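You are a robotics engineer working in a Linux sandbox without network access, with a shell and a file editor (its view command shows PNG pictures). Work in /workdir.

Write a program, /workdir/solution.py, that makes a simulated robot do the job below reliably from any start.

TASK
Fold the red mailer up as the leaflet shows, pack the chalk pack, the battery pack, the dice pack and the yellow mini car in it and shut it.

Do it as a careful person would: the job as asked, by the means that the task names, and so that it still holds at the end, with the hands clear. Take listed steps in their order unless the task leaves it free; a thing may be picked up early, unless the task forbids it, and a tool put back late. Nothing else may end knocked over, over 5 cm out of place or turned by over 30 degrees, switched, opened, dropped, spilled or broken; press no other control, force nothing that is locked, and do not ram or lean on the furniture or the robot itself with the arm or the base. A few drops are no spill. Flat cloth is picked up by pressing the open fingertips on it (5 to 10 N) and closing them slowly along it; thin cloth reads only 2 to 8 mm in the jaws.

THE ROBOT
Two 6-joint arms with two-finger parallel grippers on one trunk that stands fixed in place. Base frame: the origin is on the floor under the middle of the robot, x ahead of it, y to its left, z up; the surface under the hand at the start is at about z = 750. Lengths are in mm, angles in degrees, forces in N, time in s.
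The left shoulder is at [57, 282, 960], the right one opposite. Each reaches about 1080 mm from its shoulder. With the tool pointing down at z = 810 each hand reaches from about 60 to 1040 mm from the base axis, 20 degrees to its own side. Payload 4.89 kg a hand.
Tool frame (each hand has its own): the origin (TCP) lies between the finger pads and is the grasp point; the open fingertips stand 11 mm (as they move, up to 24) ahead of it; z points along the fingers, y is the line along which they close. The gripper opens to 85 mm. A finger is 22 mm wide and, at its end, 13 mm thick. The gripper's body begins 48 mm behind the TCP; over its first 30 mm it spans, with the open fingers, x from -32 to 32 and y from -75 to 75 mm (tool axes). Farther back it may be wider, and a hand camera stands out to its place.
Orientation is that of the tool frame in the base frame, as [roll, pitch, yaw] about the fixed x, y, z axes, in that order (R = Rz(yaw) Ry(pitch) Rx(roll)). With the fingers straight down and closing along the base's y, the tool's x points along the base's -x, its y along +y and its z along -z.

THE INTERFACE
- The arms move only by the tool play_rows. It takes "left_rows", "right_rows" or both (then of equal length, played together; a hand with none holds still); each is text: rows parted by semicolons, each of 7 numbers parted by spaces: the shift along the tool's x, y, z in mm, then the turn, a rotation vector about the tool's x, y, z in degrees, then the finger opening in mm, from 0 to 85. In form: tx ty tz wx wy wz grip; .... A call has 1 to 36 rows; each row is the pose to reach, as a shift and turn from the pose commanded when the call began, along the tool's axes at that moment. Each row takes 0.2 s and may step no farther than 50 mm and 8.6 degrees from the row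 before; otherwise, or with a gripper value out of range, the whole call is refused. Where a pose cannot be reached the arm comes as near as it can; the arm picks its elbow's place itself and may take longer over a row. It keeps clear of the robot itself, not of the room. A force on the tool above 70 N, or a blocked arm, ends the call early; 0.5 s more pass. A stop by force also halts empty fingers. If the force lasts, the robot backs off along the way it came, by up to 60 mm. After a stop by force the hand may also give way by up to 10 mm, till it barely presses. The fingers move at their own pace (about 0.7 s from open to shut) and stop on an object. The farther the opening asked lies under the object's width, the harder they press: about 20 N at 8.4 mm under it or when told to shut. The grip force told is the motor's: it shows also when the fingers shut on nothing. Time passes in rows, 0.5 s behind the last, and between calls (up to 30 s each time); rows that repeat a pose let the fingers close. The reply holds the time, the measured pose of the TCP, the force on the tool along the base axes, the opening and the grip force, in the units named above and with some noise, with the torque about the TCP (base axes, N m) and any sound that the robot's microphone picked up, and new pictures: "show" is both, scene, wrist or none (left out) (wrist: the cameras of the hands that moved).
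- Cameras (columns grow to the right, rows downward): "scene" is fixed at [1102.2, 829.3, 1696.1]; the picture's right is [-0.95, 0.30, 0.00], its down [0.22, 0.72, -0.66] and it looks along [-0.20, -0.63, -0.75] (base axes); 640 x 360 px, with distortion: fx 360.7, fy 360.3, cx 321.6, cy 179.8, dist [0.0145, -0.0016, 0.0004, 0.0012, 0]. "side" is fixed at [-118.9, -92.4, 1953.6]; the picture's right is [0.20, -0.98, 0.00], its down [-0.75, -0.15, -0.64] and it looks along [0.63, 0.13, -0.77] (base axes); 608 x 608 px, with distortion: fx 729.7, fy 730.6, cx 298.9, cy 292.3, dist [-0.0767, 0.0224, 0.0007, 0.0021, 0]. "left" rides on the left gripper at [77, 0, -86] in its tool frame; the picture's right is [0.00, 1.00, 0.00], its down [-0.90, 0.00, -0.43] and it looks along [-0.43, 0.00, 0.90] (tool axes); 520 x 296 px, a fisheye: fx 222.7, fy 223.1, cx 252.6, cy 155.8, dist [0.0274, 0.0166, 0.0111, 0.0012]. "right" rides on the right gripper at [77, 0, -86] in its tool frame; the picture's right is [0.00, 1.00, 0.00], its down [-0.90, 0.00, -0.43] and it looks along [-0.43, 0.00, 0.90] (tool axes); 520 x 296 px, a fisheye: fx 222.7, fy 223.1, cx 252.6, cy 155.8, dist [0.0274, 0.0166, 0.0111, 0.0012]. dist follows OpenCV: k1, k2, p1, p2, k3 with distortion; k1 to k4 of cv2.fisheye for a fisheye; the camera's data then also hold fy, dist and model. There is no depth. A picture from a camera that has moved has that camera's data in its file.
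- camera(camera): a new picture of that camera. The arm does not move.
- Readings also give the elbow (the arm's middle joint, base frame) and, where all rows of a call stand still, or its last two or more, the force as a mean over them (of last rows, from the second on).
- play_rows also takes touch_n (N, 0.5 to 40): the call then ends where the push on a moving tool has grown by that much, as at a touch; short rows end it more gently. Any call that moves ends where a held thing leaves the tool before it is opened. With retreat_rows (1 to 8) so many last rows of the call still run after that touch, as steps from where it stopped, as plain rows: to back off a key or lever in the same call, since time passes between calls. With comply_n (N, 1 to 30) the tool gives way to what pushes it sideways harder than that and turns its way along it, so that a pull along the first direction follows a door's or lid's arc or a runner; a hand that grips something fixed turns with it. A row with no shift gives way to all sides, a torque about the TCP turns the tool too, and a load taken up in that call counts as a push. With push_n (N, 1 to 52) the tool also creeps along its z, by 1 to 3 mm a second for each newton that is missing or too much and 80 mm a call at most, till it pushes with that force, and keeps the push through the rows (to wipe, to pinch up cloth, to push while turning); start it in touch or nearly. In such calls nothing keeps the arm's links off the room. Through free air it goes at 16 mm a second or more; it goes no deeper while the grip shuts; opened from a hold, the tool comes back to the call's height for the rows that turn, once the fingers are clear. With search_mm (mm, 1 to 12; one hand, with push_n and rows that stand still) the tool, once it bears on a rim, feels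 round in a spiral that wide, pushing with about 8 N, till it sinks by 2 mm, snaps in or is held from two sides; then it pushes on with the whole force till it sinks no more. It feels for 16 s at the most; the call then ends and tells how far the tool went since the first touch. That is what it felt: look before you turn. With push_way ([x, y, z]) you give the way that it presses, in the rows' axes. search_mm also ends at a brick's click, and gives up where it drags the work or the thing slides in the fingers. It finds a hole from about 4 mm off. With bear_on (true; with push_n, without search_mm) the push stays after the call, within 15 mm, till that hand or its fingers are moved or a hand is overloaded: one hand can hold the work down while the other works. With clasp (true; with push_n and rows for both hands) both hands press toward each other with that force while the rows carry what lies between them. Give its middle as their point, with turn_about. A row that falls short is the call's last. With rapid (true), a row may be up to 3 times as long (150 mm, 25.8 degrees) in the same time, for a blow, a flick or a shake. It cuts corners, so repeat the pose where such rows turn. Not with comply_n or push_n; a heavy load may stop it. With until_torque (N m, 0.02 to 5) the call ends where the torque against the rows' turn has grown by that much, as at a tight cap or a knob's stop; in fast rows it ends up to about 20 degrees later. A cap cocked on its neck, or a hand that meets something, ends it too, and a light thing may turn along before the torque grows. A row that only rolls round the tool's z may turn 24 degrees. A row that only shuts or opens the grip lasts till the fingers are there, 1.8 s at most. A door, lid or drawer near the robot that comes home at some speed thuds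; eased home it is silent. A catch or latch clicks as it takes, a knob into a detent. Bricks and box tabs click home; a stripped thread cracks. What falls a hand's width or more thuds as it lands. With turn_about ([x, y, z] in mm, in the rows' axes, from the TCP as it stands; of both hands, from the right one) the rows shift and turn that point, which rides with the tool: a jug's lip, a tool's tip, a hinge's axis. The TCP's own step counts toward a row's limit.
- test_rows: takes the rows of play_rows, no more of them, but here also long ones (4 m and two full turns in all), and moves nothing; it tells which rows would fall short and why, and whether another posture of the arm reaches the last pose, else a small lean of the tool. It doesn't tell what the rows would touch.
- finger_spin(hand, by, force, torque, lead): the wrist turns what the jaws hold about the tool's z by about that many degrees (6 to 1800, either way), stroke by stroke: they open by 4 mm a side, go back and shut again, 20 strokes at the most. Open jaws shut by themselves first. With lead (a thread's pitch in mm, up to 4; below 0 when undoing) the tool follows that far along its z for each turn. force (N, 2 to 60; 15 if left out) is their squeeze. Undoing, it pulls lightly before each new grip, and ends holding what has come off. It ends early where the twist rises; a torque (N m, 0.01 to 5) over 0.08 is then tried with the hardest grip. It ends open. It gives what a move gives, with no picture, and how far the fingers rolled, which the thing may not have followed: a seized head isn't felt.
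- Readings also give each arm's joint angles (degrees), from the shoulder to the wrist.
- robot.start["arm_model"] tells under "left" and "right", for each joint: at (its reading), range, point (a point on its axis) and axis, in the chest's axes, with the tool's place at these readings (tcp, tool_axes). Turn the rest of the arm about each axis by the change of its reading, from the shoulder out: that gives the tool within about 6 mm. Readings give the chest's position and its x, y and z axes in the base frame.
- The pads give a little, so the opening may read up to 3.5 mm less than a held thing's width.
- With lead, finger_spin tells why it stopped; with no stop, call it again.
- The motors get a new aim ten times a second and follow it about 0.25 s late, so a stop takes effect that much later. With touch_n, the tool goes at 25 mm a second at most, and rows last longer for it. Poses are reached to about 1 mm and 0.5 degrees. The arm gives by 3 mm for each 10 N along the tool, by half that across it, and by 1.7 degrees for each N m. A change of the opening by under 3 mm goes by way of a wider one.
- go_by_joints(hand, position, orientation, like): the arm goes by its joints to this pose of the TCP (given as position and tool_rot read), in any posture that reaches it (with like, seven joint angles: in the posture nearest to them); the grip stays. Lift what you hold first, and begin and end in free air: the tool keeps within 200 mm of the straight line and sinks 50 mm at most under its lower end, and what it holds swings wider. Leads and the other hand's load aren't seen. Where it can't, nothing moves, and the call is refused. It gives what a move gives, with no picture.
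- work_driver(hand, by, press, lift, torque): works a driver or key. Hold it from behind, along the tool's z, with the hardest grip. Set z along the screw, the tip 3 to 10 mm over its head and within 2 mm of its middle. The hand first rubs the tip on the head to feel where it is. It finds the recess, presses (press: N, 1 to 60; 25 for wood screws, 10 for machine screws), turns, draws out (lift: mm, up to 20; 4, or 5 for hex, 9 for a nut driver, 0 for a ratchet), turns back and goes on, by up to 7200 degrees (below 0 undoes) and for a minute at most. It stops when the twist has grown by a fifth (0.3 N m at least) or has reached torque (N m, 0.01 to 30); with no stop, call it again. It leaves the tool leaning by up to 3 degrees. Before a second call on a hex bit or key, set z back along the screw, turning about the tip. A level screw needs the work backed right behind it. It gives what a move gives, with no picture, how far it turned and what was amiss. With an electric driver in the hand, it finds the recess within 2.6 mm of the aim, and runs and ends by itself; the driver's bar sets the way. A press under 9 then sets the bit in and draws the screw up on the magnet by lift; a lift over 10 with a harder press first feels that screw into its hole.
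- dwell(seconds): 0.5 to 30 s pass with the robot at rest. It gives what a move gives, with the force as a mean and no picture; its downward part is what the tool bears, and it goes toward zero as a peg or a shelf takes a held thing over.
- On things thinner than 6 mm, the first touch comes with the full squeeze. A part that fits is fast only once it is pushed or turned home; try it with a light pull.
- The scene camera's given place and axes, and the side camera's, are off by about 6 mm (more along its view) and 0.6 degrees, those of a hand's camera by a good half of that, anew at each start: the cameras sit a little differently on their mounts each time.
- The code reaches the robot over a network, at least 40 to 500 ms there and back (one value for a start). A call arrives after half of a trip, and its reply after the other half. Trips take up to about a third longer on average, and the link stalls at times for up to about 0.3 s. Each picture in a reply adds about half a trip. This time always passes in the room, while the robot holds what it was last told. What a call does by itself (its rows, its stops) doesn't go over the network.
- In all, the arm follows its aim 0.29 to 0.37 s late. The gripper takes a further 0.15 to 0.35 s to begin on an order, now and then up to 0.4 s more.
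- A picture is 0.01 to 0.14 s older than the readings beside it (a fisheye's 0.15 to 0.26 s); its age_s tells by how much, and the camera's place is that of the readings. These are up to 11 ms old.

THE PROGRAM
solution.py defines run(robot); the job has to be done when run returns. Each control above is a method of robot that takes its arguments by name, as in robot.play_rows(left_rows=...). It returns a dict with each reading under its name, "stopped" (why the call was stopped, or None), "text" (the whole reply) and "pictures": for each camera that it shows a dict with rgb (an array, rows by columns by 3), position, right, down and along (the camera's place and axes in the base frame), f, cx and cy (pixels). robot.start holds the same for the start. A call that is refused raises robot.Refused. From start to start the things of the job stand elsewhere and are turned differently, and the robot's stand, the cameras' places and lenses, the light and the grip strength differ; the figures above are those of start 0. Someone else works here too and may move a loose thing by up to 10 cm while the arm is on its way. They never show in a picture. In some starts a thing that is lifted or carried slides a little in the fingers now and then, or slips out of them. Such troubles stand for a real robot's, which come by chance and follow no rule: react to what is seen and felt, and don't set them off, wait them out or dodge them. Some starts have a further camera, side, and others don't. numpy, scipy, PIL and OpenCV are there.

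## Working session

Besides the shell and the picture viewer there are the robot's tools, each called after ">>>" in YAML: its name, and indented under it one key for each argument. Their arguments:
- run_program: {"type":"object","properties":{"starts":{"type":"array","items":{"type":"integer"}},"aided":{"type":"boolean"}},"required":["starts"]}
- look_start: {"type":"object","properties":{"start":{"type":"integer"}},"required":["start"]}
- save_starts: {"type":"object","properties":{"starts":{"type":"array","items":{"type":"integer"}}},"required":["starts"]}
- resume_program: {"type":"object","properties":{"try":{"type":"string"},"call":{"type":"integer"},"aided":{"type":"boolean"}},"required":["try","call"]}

Start 0 reads:
time_s: 0.0
left_position: [487.8, 276.2, 1059.9]
left_tool_rot: [180.0, 0.0, 180.0]
left_wrist_force: [-0.5, -0.2, 0.2]
left_wrist_torque: [-0.04, 0.01, -0.03]
left_opening: 85.2
left_grasp_force: 0.1
left_joint angles: [1.3, -7.1, 0.0, 108.9, 101.8, 90.0, 1.3]
left_elbow: [6.5, 412.2, 1379.3]
right_position: [542.8, -140.4, 1030.2]
right_tool_rot: [-180.0, 0.0, -180.0]
right_wrist_force: [0.5, -0.4, 0.2]
right_wrist_torque: [-0.03, 0.0, -0.01]
right_opening: 84.9
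right_grasp_force: 0.1
right_joint angles: [16.2, 8.8, 0.0, 97.2, 106.0, 90.0, 16.2]
right_elbow: [119.6, -392.0, 1379.0]
chest position: [-0.1, -0.0, 960.1]
chest axes: [[1.0, -0.0002, 0.0], [0.0002, 1.0, 0.0], [0.0, 0.0, 1.0]]
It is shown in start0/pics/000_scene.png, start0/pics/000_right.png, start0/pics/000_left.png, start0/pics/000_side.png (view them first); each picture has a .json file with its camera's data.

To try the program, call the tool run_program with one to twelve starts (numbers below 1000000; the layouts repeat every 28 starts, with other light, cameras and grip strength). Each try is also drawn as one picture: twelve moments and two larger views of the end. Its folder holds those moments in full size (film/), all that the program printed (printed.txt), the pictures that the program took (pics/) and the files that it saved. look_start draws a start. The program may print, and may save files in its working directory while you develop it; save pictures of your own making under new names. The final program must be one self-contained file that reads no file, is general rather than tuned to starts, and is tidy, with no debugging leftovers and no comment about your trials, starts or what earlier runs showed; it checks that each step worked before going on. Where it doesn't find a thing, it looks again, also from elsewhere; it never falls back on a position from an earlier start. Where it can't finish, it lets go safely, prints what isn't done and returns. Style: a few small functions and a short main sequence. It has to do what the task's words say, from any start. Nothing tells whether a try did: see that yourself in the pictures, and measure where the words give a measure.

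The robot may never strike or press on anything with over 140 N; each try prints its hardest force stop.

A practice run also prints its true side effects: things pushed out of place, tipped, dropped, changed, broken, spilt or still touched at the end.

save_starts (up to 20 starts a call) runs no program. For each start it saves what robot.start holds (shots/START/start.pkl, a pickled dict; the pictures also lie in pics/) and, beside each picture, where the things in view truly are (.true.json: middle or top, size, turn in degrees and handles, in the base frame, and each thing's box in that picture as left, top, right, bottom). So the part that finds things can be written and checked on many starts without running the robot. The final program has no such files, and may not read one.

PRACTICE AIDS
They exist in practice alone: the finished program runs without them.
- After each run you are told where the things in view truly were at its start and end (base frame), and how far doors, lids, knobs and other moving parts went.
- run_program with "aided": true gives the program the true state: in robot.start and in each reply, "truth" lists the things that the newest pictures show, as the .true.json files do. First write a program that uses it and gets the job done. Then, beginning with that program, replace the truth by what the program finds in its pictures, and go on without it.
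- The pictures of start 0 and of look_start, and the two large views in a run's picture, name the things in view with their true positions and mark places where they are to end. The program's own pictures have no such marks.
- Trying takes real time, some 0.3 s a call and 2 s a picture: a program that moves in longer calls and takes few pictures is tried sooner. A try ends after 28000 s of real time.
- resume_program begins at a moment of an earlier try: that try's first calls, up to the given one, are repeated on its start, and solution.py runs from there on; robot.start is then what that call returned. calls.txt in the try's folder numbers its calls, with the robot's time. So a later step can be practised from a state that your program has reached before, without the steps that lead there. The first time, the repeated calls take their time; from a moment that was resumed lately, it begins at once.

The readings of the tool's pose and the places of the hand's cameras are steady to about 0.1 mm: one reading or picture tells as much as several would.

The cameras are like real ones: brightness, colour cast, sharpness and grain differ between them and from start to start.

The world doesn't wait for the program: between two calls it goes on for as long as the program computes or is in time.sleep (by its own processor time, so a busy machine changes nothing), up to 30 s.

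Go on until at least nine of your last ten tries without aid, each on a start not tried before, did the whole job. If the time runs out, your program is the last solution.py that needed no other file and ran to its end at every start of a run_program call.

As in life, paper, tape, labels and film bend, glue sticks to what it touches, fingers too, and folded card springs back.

```bash
cd /workdir; ls -laR . | head -50; cat start0/pics/*.json | head -150; nproc; free -g; python3 -V
```

```text
.:
total 16
drwxr-xr-x  4 agent agent 4096 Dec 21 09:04 .
drwxr-xr-x 22 root  root  4096 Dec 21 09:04 ..
drwxr-xr-x  2 agent agent 4096 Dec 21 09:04 pics
drwxr-xr-x  3 agent agent 4096 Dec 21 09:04 start0

./pics:
total 8
drwxr-xr-x 2 agent agent 4096 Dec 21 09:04 .
drwxr-xr-x 4 agent agent 4096 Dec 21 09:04 ..

./start0:
total 12
drwxr-xr-x 3 agent agent 4096 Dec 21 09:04 .
drwxr-xr-x 4 agent agent 4096 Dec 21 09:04 ..
drwxr-xr-x 2 agent agent 4096 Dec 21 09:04 pics

./start0/pics:
total 1232
drwxr-xr-x 2 agent agent   4096 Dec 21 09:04 .
drwxr-xr-x 3 agent agent   4096 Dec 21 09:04 ..
-rw-r--r-- 1 agent agent    268 Jan  1  1970 000_left.json
-rw-r--r-- 1 agent agent 220293 Jan  1  1970 000_left.png
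-rw-r--r-- 1 agent agent    268 Jan  1  1970 000_right.json
-rw-r--r-- 1 agent agent 213991 Jan  1  1970 000_right.png
-rw-r--r-- 1 agent agent    274 Jan  1  1970 000_scene.json
-rw-r--r-- 1 agent agent 309597 Jan  1  1970 000_scene.png
-rw-r--r-- 1 agent agent    274 Jan  1  1970 000_side.json
-rw-r--r-- 1 agent agent 483780 Jan  1  1970 000_side.png
{"position": [410.7, 276.5, 1146.0], "right": [0.0005, 1.0, 0.0006], "down": [0.9026, -0.0007, 0.4306], "along": [0.4306, 0.0004, -0.9026], "f": 222.7, "cx": 252.6, "cy": 155.8, "fy": 223.1, "dist": [0.0274, 0.0166, 0.0111, 0.0012], "model": "fisheye", "age_s": 0.188}{"position": [466.9, -140.2, 1115.7], "right": [0.001, 1.0, 0.0016], "down": [0.9027, -0.0017, 0.4303], "along": [0.4303, 0.0009, -0.9027], "f": 222.7, "cx": 252.6, "cy": 155.8, "fy": 223.1, "dist": [0.0274, 0.0166, 0.0111, 0.0012], "model": "fisheye", "age_s": 0.206}{"position": [1102.2, 829.3, 1696.1], "right": [-0.9546, 0.298, 0.0], "down": [0.2245, 0.7194, -0.6573], "along": [-0.1959, -0.6275, -0.7536], "f": 360.7, "cx": 321.6, "cy": 179.8, "fy": 360.3, "dist": [0.0145, -0.0016, 0.0004, 0.0012, 0], "model": "radial", "age_s": 0.038}{"position": [-118.9, -92.4, 1953.6], "right": [0.1964, -0.9805, 0.0], "down": [-0.7517, -0.1506, -0.6421], "along": [0.6296, 0.1261, -0.7666], "f": 729.7, "cx": 298.9, "cy": 292.3, "fy": 730.6, "dist": [-0.0767, 0.0224, 0.0007, 0.0021, 0], "model": "radial", "age_s": 0.08}2
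               total        used        free      shared  buff/cache   available
Mem:               3           0           3           0           0           3
Swap:              0           0           0
Python 3.13.15
```

View /workdir/start0/pics/000_scene.png

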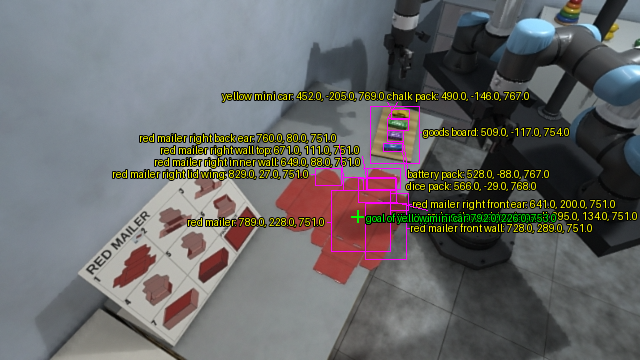

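View /workdir/start0/pics/000_side.png

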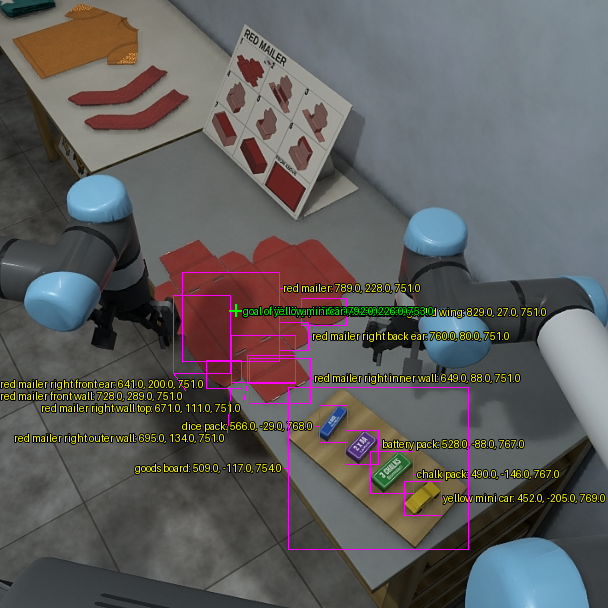

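View /workdir/start0/pics/000_left.png

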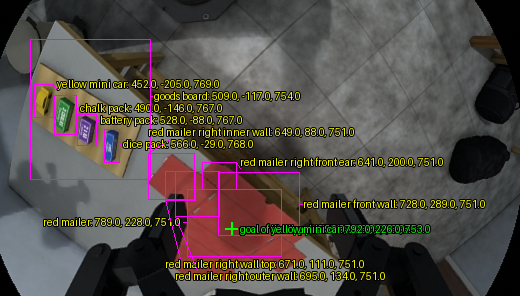

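View /workdir/start0/pics/000_right.png

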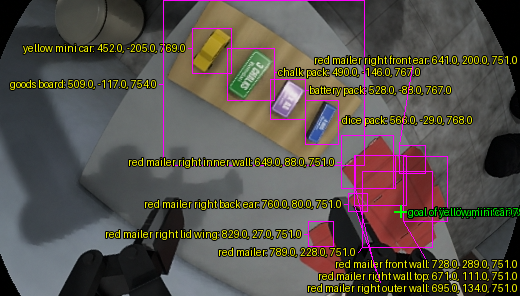

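>>> save_starts:
  starts: [0,1,2,3,4,5,6,7,8,9,10,11,12,13]

```text
shots/0: start.pkl, pics/000_scene.true.json, pics/000_right.true.json, pics/000_left.true.json, pics/000_side.true.json
shots/1: start.pkl, pics/000_scene.true.json, pics/000_right.true.json, pics/000_left.true.json, pics/000_side.true.json
shots/2: start.pkl, pics/000_scene.true.json, pics/000_right.true.json, pics/000_left.true.json, pics/000_side.true.json
shots/3: start.pkl, pics/000_scene.true.json, pics/000_right.true.json, pics/000_left.true.json, pics/000_side.true.json
shots/4: start.pkl, pics/000_scene.true.json, pics/000_right.true.json, pics/000_left.true.json, pics/000_side.true.json
shots/5: start.pkl, pics/000_scene.true.json, pics/000_right.true.json, pics/000_left.true.json, pics/000_side.true.json
shots/6: start.pkl, pics/000_scene.true.json, pics/000_right.true.json, pics/000_left.true.json, pics/000_side.true.json
shots/7: start.pkl, pics/000_scene.true.json, pics/000_right.true.json, pics/000_left.true.json, pics/000_side.true.json
shots/8: start.pkl, pics/000_scene.true.json, pics/000_right.true.json, pics/000_left.true.json, pics/000_side.true.json
shots/9: start.pkl, pics/000_scene.true.json, pics/000_right.true.json, pics/000_left.true.json, pics/000_side.true.json
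shots/10: start.pkl, pics/000_scene.true.json, pics/000_right.true.json, pics/000_left.true.json, pics/000_side.true.json
shots/11: start.pkl, pics/000_scene.true.json, pics/000_right.true.json, pics/000_left.true.json, pics/000_side.true.json
shots/12: start.pkl, pics/000_scene.true.json, pics/000_right.true.json, pics/000_left.true.json, pics/000_side.true.json
shots/13: start.pkl, pics/000_scene.true.json, pics/000_right.true.json, pics/000_left.true.json, pics/000_side.true.json
```

```bash
cd /workdir; ls shots/0 shots/0/pics; for f in shots/0/pics/*true.json; do echo $f; cat $f; echo; done; python3 -c "
import pickle
d=pickle.load(open('shots/0/start.pkl','rb'))
for k,v in d.items():
    if k=='pictures':
        for c,p in v.items(): print(c,{a:(b if a!='rgb' else b.shape) for a,b in p.items()})
    else: print(k,repr(v))
"
```

```text
shots/0:
pics
start.pkl

shots/0/pics:
000_left.json
000_left.png
000_left.true.json
000_right.json
000_right.png
000_right.true.json
000_scene.json
000_scene.png
000_scene.true.json
000_side.json
000_side.png
000_side.true.json
shots/0/pics/000_left.true.json
{"time_s": 0.0, "things": [{"name": "red mailer", "centre": [789.0, 228.0, 751.0], "size": [206.0, 113.0, 3.0], "yaw": -135.0, "tilt": 0, "foot_top_z": [750.0, 753.0], "box": [187, 189, 281, 256]}, {"name": "chalk pack", "centre": [490.0, -146.0, 767.0], "size": [74.0, 33.0, 17.0], "yaw": -36.0, "tilt": 0, "foot_top_z": [759.0, 776.0], "box": [54, 95, 76, 134]}, {"name": "red mailer inside", "top": [792.0, 226.0, 753.0], "size": [162.0, 86.0], "yaw": -135.0}, {"name": "battery pack", "centre": [528.0, -88.0, 767.0], "size": [54.0, 31.0, 17.0], "yaw": -30.0, "tilt": 0, "foot_top_z": [759.0, 776.0], "box": [77, 114, 96, 145]}, {"name": "dice pack", "centre": [566.0, -29.0, 768.0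], "size": [68.0, 20.0, 19.0], "yaw": -23.0, "tilt": 0, "foot_top_z": [759.0, 778.0], "box": [104, 129, 119, 162]}, {"name": "yellow mini car", "centre": [452.0, -205.0, 769.0], "size": [68.0, 29.0, 21.0], "yaw": -39.0, "tilt": 0, "foot_top_z": [759.0, 780.0], "box": [34, 84, 53, 117]}, {"name": "goods board", "centre": [509.0, -117.0, 754.0], "size": [150.0, 300.0, 9.0], "yaw": -33.0, "tilt": 0, "foot_top_z": [750.0, 759.0], "box": [30, 39, 150, 179]}, {"name": "red mailer right front ear", "centre": [641.0, 200.0, 751.0], "handles": [[630.0, 184.0, 751.0]], "moves": "turns", "axis": [-0.71, 0.71, 0.0], "pivot": [657.0, 219.0, 751.0], "now": -0.0, "shut_open": [90.0, 0.0], "box": [202, 162, 236, 189]}, {"name": "red mailer right inner wall", "centre": [649.0, 88.0, 751.0], "handles": [[634.0, 73.0, 751.0]], "moves": "turns", "axis": [-0.71, 0.71, 0.0], "pivot": [669.0, 109.0, 751.0], "now": 0.0, "shut_open": [90.0, 0.0], "box": [148, 153, 194, 199]}, {"name": "red mailer front wall", "centre": [728.0, 289.0, 751.0], "moves": "turns", "axis": [0.71, 0.71, 0.0], "pivot": [749.0, 268.0, 751.0], "now": -0.0, "shut_open": [90.0, 0.0], "box": [218, 172, 299, 235]}, {"name": "red mailer right wall top", "centre": [671.0, 111.0, 751.0], "moves": "turns", "axis": [-0.71, 0.71, 0.0], "pivot": [674.0, 114.0, 751.0], "now": 0.0, "shut_open": [90.0, 0.0], "box": [165, 171, 195, 200]}, {"name": "red mailer right outer wall", "centre": [695.0, 134.0, 751.0], "moves": "turns", "axis": [-0.71, 0.71, 0.0], "pivot": [716.0, 155.0, 751.0], "now": -0.0, "shut_open": [90.0, 0.0], "box": [175, 171, 219, 216]}, {"name": "red mailer right back ear", "centre": [760.0, 80.0, 751.0], "handles": [[744.0, 69.0, 751.0]], "moves": "turns", "axis": [-0.71, 0.71, 0.0], "pivot": [779.0, 96.0, 751.0], "now":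 0.0, "shut_open": [90.0, 0.0]}, {"name": "red mailer right lid wing", "centre": [829.0, 27.0, 751.0], "handles": [[823.0, 4.0, 751.0]], "moves": "turns", "axis": [-0.71, 0.71, 0.0], "pivot": [843.0, 44.0, 751.0], "now": 0.0, "shut_open": [90.0, 0.0]}]}
shots/0/pics/000_right.true.json
{"time_s": 0.0, "things": [{"name": "red mailer", "centre": [789.0, 228.0, 751.0], "size": [206.0, 113.0, 3.0], "yaw": -135.0, "tilt": 0, "foot_top_z": [750.0, 753.0], "box": [362, 171, 432, 247]}, {"name": "chalk pack", "centre": [490.0, -146.0, 767.0], "size": [74.0, 33.0, 17.0], "yaw": -36.0, "tilt": 0, "foot_top_z": [759.0, 776.0], "box": [227, 48, 274, 100]}, {"name": "red mailer inside", "top": [792.0, 226.0, 753.0], "size": [162.0, 86.0], "yaw": -135.0}, {"name": "battery pack", "centre": [528.0, -88.0, 767.0], "size": [54.0, 31.0, 17.0], "yaw": -30.0, "tilt": 0, "foot_top_z": [759.0, 776.0], "box": [270, 79, 305, 119]}, {"name": "dice pack", "centre": [566.0, -29.0, 768.0], "size": [68.0, 20.0, 19.0], "yaw": -23.0, "tilt": 0, "foot_top_z": [759.0, 778.0], "box": [305, 100, 338, 144]}, {"name": "yellow mini car", "centre": [452.0, -205.0, 769.0], "size": [68.0, 29.0, 21.0], "yaw": -39.0, "tilt": 0, "foot_top_z": [759.0, 780.0], "box": [192, 28, 231, 73]}, {"name": "goods board", "centre": [509.0, -117.0, 754.0], "size": [150.0, 300.0, 9.0], "yaw": -33.0, "tilt": 0, "foot_top_z": [750.0, 759.0], "box": [163, 0, 364, 165]}, {"name": "red mailer right front ear", "centre": [641.0, 200.0, 751.0], "handles": [[630.0, 184.0, 751.0]], "moves": "turns", "axis": [-0.71, 0.71, 0.0], "pivot": [657.0, 219.0, 751.0], "now": -0.0, "shut_open": [90.0, 0.0], "box": [399, 145, 425, 173]}, {"name": "red mailer right inner wall", "centre": [649.0, 88.0, 751.0], "handles": [[634.0, 73.0, 751.0]], "moves":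 "turns", "axis": [-0.71, 0.71, 0.0], "pivot": [669.0, 109.0, 751.0], "now": 0.0, "shut_open": [90.0, 0.0], "box": [341, 135, 393, 188]}, {"name": "red mailer front wall", "centre": [728.0, 289.0, 751.0], "moves": "turns", "axis": [0.71, 0.71, 0.0], "pivot": [749.0, 268.0, 751.0], "now": -0.0, "shut_open": [90.0, 0.0], "box": [403, 156, 447, 221]}, {"name": "red mailer right wall top", "centre": [671.0, 111.0, 751.0], "moves": "turns", "axis": [-0.71, 0.71, 0.0], "pivot": [674.0, 114.0, 751.0], "now": 0.0, "shut_open": [90.0, 0.0], "box": [355, 155, 395, 188]}, {"name": "red mailer right outer wall", "centre": [695.0, 134.0, 751.0], "moves": "turns", "axis": [-0.71, 0.71, 0.0], "pivot": [716.0, 155.0, 751.0], "now": -0.0, "shut_open": [90.0, 0.0], "box": [354, 155, 406, 205]}, {"name": "red mailer right back ear", "centre": [760.0, 80.0, 751.0], "handles": [[744.0, 69.0, 751.0]], "moves": "turns", "axis": [-0.71, 0.71, 0.0], "pivot": [779.0, 96.0, 751.0], "now": 0.0, "shut_open": [90.0, 0.0], "box": [348, 193, 367, 211]}, {"name": "red mailer right lid wing", "centre": [829.0, 27.0, 751.0], "handles": [[823.0, 4.0, 751.0]], "moves": "turns", "axis": [-0.71, 0.71, 0.0], "pivot": [843.0, 44.0, 751.0], "now": 0.0, "shut_open": [90.0, 0.0], "box": [308, 221, 333, 246]}]}
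shots/0/pics/000_scene.true.json
{"time_s": 0.0, "things": [{"name": "red mailer", "centre": [789.0, 228.0, 751.0], "size": [206.0, 113.0, 3.0], "yaw": -135.0, "tilt": 0, "foot_top_z": [750.0, 753.0], "box": [331, 190, 390, 251]}, {"name": "chalk pack", "centre": [490.0, -146.0, 767.0], "size": [74.0, 33.0, 17.0], "yaw": -36.0, "tilt": 0, "foot_top_z": [759.0, 776.0], "box": [387, 118, 408, 130]}, {"name": "red mailer inside", "top": [792.0, 226.0, 753.0], "size": [162.0, 86.0], "yaw": -135.0}, {"name": "battery pack", "centre": [528.0, -88.0, 767.0], "size": [54.0, 31.0, 17.0], "yaw": -30.0, "tilt": 0, "foot_top_z": [759.0, 776.0], "box": [387, 130, 403, 141]}, {"name": "dice pack", "centre": [566.0, -29.0, 768.0], "size": [68.0, 20.0, 19.0], "yaw": -23.0, "tilt": 0, "foot_top_z": [759.0, 778.0], "box": [383, 143, 402, 151]}, {"name": "yellow mini car", "centre": [452.0, -205.0, 769.0], "size": [68.0, 29.0, 21.0], "yaw": -39.0, "tilt": 0, "foot_top_z": [759.0, 780.0], "box": [391, 109, 409, 119]}, {"name": "goods board", "centre": [509.0, -117.0, 754.0], "size": [150.0, 300.0, 9.0], "yaw": -33.0, "tilt": 0, "foot_top_z": [750.0, 759.0], "box": [370, 106, 419, 163]}, {"name": "red mailer right front ear", "centre": [641.0, 200.0, 751.0], "handles": [[630.0, 184.0, 751.0]], "moves": "turns", "axis": [-0.71, 0.71, 0.0], "pivot": [657.0, 219.0, 751.0], "now": -0.0, "shut_open": [90.0, 0.0], "box": [390, 193, 408, 210]}, {"name": "red mailer right inner wall", "centre": [649.0, 88.0, 751.0], "handles": [[634.0, 73.0, 751.0]], "moves": "turns", "axis": [-0.71, 0.71, 0.0], "pivot": [669.0, 109.0, 751.0], "now": 0.0, "shut_open": [90.0, 0.0], "box": [367, 168, 400, 189]}, {"name": "red mailer front wall", "centre": [728.0, 289.0, 751.0], "moves": "turns", "axis": [0.71, 0.71, 0.0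], "pivot": [749.0, 268.0, 751.0], "now": -0.0, "shut_open": [90.0, 0.0], "box": [365, 203, 406, 259]}, {"name": "red mailer right wall top", "centre": [671.0, 111.0, 751.0], "moves": "turns", "axis": [-0.71, 0.71, 0.0], "pivot": [674.0, 114.0, 751.0], "now": 0.0, "shut_open": [90.0, 0.0], "box": [366, 177, 395, 190]}, {"name": "red mailer right outer wall", "centre": [695.0, 134.0, 751.0], "moves": "turns", "axis": [-0.71, 0.71, 0.0], "pivot": [716.0, 155.0, 751.0], "now": -0.0, "shut_open": [90.0, 0.0], "box": [358, 178, 396, 202]}, {"name": "red mailer right back ear", "centre": [760.0, 80.0, 751.0], "handles": [[744.0, 69.0, 751.0]], "moves": "turns", "axis": [-0.71, 0.71, 0.0], "pivot": [779.0, 96.0, 751.0], "now": 0.0, "shut_open": [90.0, 0.0], "box": [343, 177, 363, 190]}, {"name": "red mailer right lid wing", "centre": [829.0, 27.0, 751.0], "handles": [[823.0, 4.0, 751.0]], "moves": "turns", "axis": [-0.71, 0.71, 0.0], "pivot": [843.0, 44.0, 751.0], "now": 0.0, "shut_open": [90.0, 0.0], "box": [315, 168, 341, 185]}]}
shots/0/pics/000_side.true.json
{"time_s": 0.0, "things": [{"name": "red mailer", "centre": [789.0, 228.0, 751.0], "size": [206.0, 113.0, 3.0], "yaw": -135.0, "tilt": 0, "foot_top_z": [750.0, 753.0], "box": [182, 272, 279, 361]}, {"name": "chalk pack", "centre": [490.0, -146.0, 767.0], "size": [74.0, 33.0, 17.0], "yaw": -36.0, "tilt": 0, "foot_top_z": [759.0, 776.0], "box": [370, 451, 413, 493]}, {"name": "red mailer inside", "top": [792.0, 226.0, 753.0], "size": [162.0, 86.0], "yaw": -135.0}, {"name": "battery pack", "centre": [528.0, -88.0, 767.0], "size": [54.0, 31.0, 17.0], "yaw": -30.0, "tilt": 0, "foot_top_z": [759.0, 776.0], "box": [345, 430, 378, 464]}, {"name": "dice pack", "centre": [566.0, -29.0, 768.0], "size": [68.0, 20.0, 19.0], "yaw":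 -23.0, "tilt": 0, "foot_top_z": [759.0, 778.0], "box": [319, 405, 347, 442]}, {"name": "yellow mini car", "centre": [452.0, -205.0, 769.0], "size": [68.0, 29.0, 21.0], "yaw": -39.0, "tilt": 0, "foot_top_z": [759.0, 780.0], "box": [404, 481, 441, 515]}, {"name": "goods board", "centre": [509.0, -117.0, 754.0], "size": [150.0, 300.0, 9.0], "yaw": -33.0, "tilt": 0, "foot_top_z": [750.0, 759.0], "box": [288, 387, 468, 549]}, {"name": "red mailer right front ear", "centre": [641.0, 200.0, 751.0], "handles": [[630.0, 184.0, 751.0]], "moves": "turns", "axis": [-0.71, 0.71, 0.0], "pivot": [657.0, 219.0, 751.0], "now": -0.0, "shut_open": [90.0, 0.0], "box": [206, 360, 241, 388]}, {"name": "red mailer right inner wall", "centre": [649.0, 88.0, 751.0], "handles": [[634.0, 73.0, 751.0]], "moves": "turns", "axis": [-0.71, 0.71, 0.0], "pivot": [669.0, 109.0, 751.0], "now": 0.0, "shut_open": [90.0, 0.0], "box": [249, 358, 310, 403]}, {"name": "red mailer front wall", "centre": [728.0, 289.0, 751.0], "moves": "turns", "axis": [0.71, 0.71, 0.0], "pivot": [749.0, 268.0, 751.0], "now": -0.0, "shut_open": [90.0, 0.0], "box": [173, 295, 230, 373]}, {"name": "red mailer right wall top", "centre": [671.0, 111.0, 751.0], "moves": "turns", "axis": [-0.71, 0.71, 0.0], "pivot": [674.0, 114.0, 751.0], "now": 0.0, "shut_open": [90.0, 0.0], "box": [247, 355, 295, 383]}, {"name": "red mailer right outer wall", "centre": [695.0, 134.0, 751.0], "moves": "turns", "axis": [-0.71, 0.71, 0.0], "pivot": [716.0, 155.0, 751.0], "now": -0.0, "shut_open": [90.0, 0.0], "box": [231, 335, 295, 382]}, {"name": "red mailer right back ear", "centre": [760.0, 80.0, 751.0], "handles": [[744.0, 69.0, 751.0]], "moves": "turns", "axis": [-0.71, 0.71, 0.0], "pivot": [779.0, 96.0, 751.0], "now": 0.0, "shut_open": [90.0, 0.0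], "box": [279, 322, 308, 350]}, {"name": "red mailer right lid wing", "centre": [829.0, 27.0, 751.0], "handles": [[823.0, 4.0, 751.0]], "moves": "turns", "axis": [-0.71, 0.71, 0.0], "pivot": [843.0, 44.0, 751.0], "now": 0.0, "shut_open": [90.0, 0.0], "box": [301, 298, 346, 325]}]}
stopped None
text 'time_s: 0.0\nleft_position: [487.8, 276.2, 1059.9]\nleft_tool_rot: [180.0, 0.0, 180.0]\nleft_wrist_force: [-0.5, -0.2, 0.2]\nleft_wrist_torque: [-0.04, 0.01, -0.03]\nleft_opening: 85.2\nleft_grasp_force: 0.1\nleft_joint angles: [1.3, -7.1, 0.0, 108.9, 101.8, 90.0, 1.3]\nleft_elbow: [6.5, 412.2, 1379.3]\nright_position: [542.8, -140.4, 1030.2]\nright_tool_rot: [-180.0, 0.0, -180.0]\nright_wrist_force: [0.5, -0.4, 0.2]\nright_wrist_torque: [-0.03, 0.0, -0.01]\nright_opening: 84.9\nright_grasp_force: 0.1\nright_joint angles: [16.2, 8.8, 0.0, 97.2, 106.0, 90.0, 16.2]\nright_elbow: [119.6, -392.0, 1379.0]\nchest position: [-0.1, -0.0, 960.1]\nchest axes: [[1.0, -0.0002, 0.0], [0.0002, 1.0, 0.0], [0.0, 0.0, 1.0]]'
time_s 0.0
left_position [487.8, 276.2, 1059.9]
left_tool_rot [180.0, 0.0, 180.0]
left_wrist_force [-0.5, -0.2, 0.2]
left_wrist_torque [-0.04, 0.01, -0.03]
left_opening 85.2
left_grasp_force 0.1
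left_joint angles [1.3, -7.1, 0.0, 108.9, 101.8, 90.0, 1.3]
left_elbow [6.5, 412.2, 1379.3]
right_position [542.8, -140.4, 1030.2]
right_tool_rot [-180.0, 0.0, -180.0]
right_wrist_force [0.5, -0.4, 0.2]
right_wrist_torque [-0.03, 0.0, -0.01]
right_opening 84.9
right_grasp_force 0.1
right_joint angles [16.2, 8.8, 0.0, 97.2, 106.0, 90.0, 16.2]
right_elbow [119.6, -392.0, 1379.0]
chest position [-0.1, -0.0, 960.1]
chest axes [[1.0, -0.0002, 0.0], [0.0002, 1.0, 0.0], [0.0, 0.0, 1.0]]
scene {'position': array([1102.2,  829.3, 1696.1]), 'right': array([-0.9546,  0.298 ,  0.    ]), 'down': array([ 0.2245,  0.7194, -0.6573]), 'along': array([-0.1959, -0.6275, -0.7536]), 'f': 360.7, 'cx': 321.6, 'cy': 179.8, 'fy': 360.3, 'dist': array([ 0.0145, -0.0016,  0.0004,  0.0012,  0.    ]), 'model': 'radial', 'age_s': 0.038, 'rgb': (360, 640, 3)}
right {'position': array([ 466.9, -140.2, 1115.7]), 'right': array([0.001 , 1.    , 0.0016]), 'down': array([ 0.9027, -0.0017,  0.4303]), 'along': array([ 4.303e-01,  9.000e-04, -9.027e-01]), 'f': 222.7, 'cx': 252.6, 'cy': 155.8, 'fy': 223.1, 'dist': array([0.0274, 0.0166, 0.0111, 0.0012]), 'model': 'fisheye', 'age_s': 0.206, 'rgb': (296, 520, 3)}
left {'position': array([ 410.7,  276.5, 1146. ]), 'right': array([5.e-04, 1.e+00, 6.e-04]), 'down': array([ 9.026e-01, -7.000e-04,  4.306e-01]), 'along': array([ 4.306e-01,  4.000e-04, -9.026e-01]), 'f': 222.7, 'cx': 252.6, 'cy': 155.8, 'fy': 223.1, 'dist': array([0.0274, 0.0166, 0.0111, 0.0012]), 'model': 'fisheye', 'age_s': 0.188, 'rgb': (296, 520, 3)}
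side {'position': array([-118.9,  -92.4, 1953.6]), 'right': array([ 0.1964, -0.9805,  0.    ]), 'down': array([-0.7517, -0.1506, -0.6421]), 'along': array([ 0.6296,  0.1261, -0.7666]), 'f': 729.7, 'cx': 298.9, 'cy': 292.3, 'fy': 730.6, 'dist': array([-0.0767,  0.0224,  0.0007,  0.0021,  0.    ]), 'model': 'radial', 'age_s': 0.08, 'rgb': (608, 608, 3)}
arm_model {'left': {'at': [1.31, -7.14, 0.0, 108.89, 101.76, 89.97, 1.31], 'range': [[-170.0, 170.0], [-95.0, 112.0], [0.0, 0.0], [2.0, 164.0], [-66.0, 273.0], [-170.0, 170.0], [-175.0, 175.0]], 'point': [[60.0, 420.0, 0.0], [56.9, 282.0, 0.0], [56.9, 282.0, 0.0], [7.0, 414.2, 421.7], [390.7, 405.4, 341.9], [387.8, 278.5, 341.9], [487.8, 276.1, 241.9]], 'axis': [[0.0, 0.0, -1.0], [0.0228, 0.9997, 0.0], [0.0, 0.0, 0.0], [0.0228, 0.9997, 0.0], [-0.0228, -0.9997, 0.0], [0.9997, -0.0228, 0.0002], [-0.0002, 0.0004, 1.0]], 'slides': [False, False, False, False, False, False, False], 'tcp': [487.8, 276.1, 99.9], 'tool_axes': [[-1.0, -0.0001, -0.0002], [-0.0001, 1.0, -0.0004], [0.0002, -0.0004, -1.0]]}, 'right': {'at': [16.19, 8.76, 0.0, 97.19, 105.96, 89.98, 16.21], 'range': [[-170.0, 170.0], [-95.0, 112.0], [0.0, 0.0], [2.0, 164.0], [-66.0, 273.0], [-170.0, 170.0], [-175.0, 175.0]], 'point': [[60.0, -420.0, 0.0], [21.5, -287.5, 0.0], [21.5, -287.5, 0.0], [120.2, -395.2, 420.0], [482.1, -290.1, 312.3], [446.7, -168.2, 312.3], [542.7, -140.2, 212.3]], 'axis': [[0.0, 0.0, 1.0], [-0.2789, 0.9603, 0.0], [0.0, 0.0, 0.0], [-0.2789, 0.9603, 0.0], [0.2789, -0.9603, 0.0], [-0.9603, -0.2789, -0.0001], [0.0, 0.0004, -1.0]], 'slides': [False, False, False, False, False, False, False], 'tcp': [542.7, -140.2, 70.3], 'tool_axes': [[-1.0, 0.0002, 0.0], [0.0002, 1.0, 0.0004], [0.0, 0.0004, -1.0]]}}
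```

View /workdir/shots/0/pics/000_side.png

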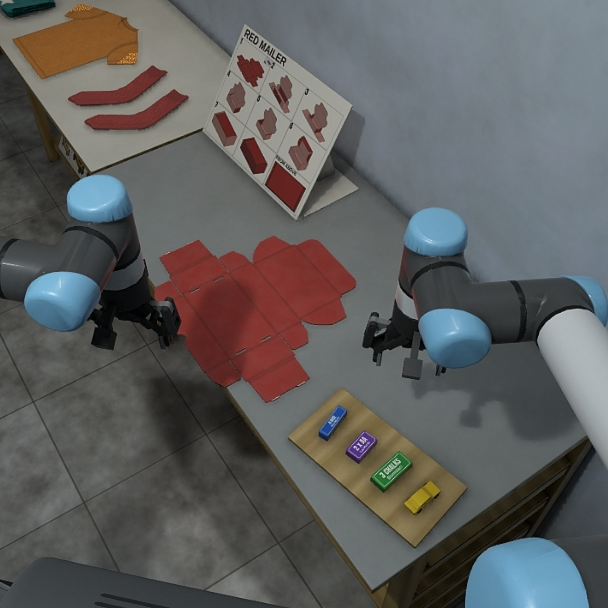

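>>> save_starts:
  starts: [14,15,16,17,18,19,20,21,22,23,24,25,26,27]

```text
shots/14: start.pkl, pics/000_scene.true.json, pics/000_right.true.json, pics/000_left.true.json, pics/000_side.true.json
shots/15: start.pkl, pics/000_scene.true.json, pics/000_right.true.json, pics/000_left.true.json, pics/000_side.true.json
shots/16: start.pkl, pics/000_scene.true.json, pics/000_right.true.json, pics/000_left.true.json, pics/000_side.true.json
shots/17: start.pkl, pics/000_scene.true.json, pics/000_right.true.json, pics/000_left.true.json, pics/000_side.true.json
shots/18: start.pkl, pics/000_scene.true.json, pics/000_right.true.json, pics/000_left.true.json, pics/000_side.true.json
shots/19: start.pkl, pics/000_scene.true.json, pics/000_right.true.json, pics/000_left.true.json, pics/000_side.true.json
shots/20: start.pkl, pics/000_scene.true.json, pics/000_right.true.json, pics/000_left.true.json, pics/000_side.true.json
shots/21: start.pkl, pics/000_scene.true.json, pics/000_right.true.json, pics/000_left.true.json, pics/000_side.true.json
shots/22: start.pkl, pics/000_scene.true.json, pics/000_right.true.json, pics/000_left.true.json, pics/000_side.true.json
shots/23: start.pkl, pics/000_scene.true.json, pics/000_right.true.json, pics/000_left.true.json, pics/000_side.true.json
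shots/24: start.pkl, pics/000_scene.true.json, pics/000_right.true.json, pics/000_left.true.json, pics/000_side.true.json
shots/25: start.pkl, pics/000_scene.true.json, pics/000_right.true.json, pics/000_left.true.json, pics/000_side.true.json
shots/26: start.pkl, pics/000_scene.true.json, pics/000_right.true.json, pics/000_left.true.json, pics/000_side.true.json
shots/27: start.pkl, pics/000_scene.true.json, pics/000_right.true.json, pics/000_left.true.json, pics/000_side.true.json
```

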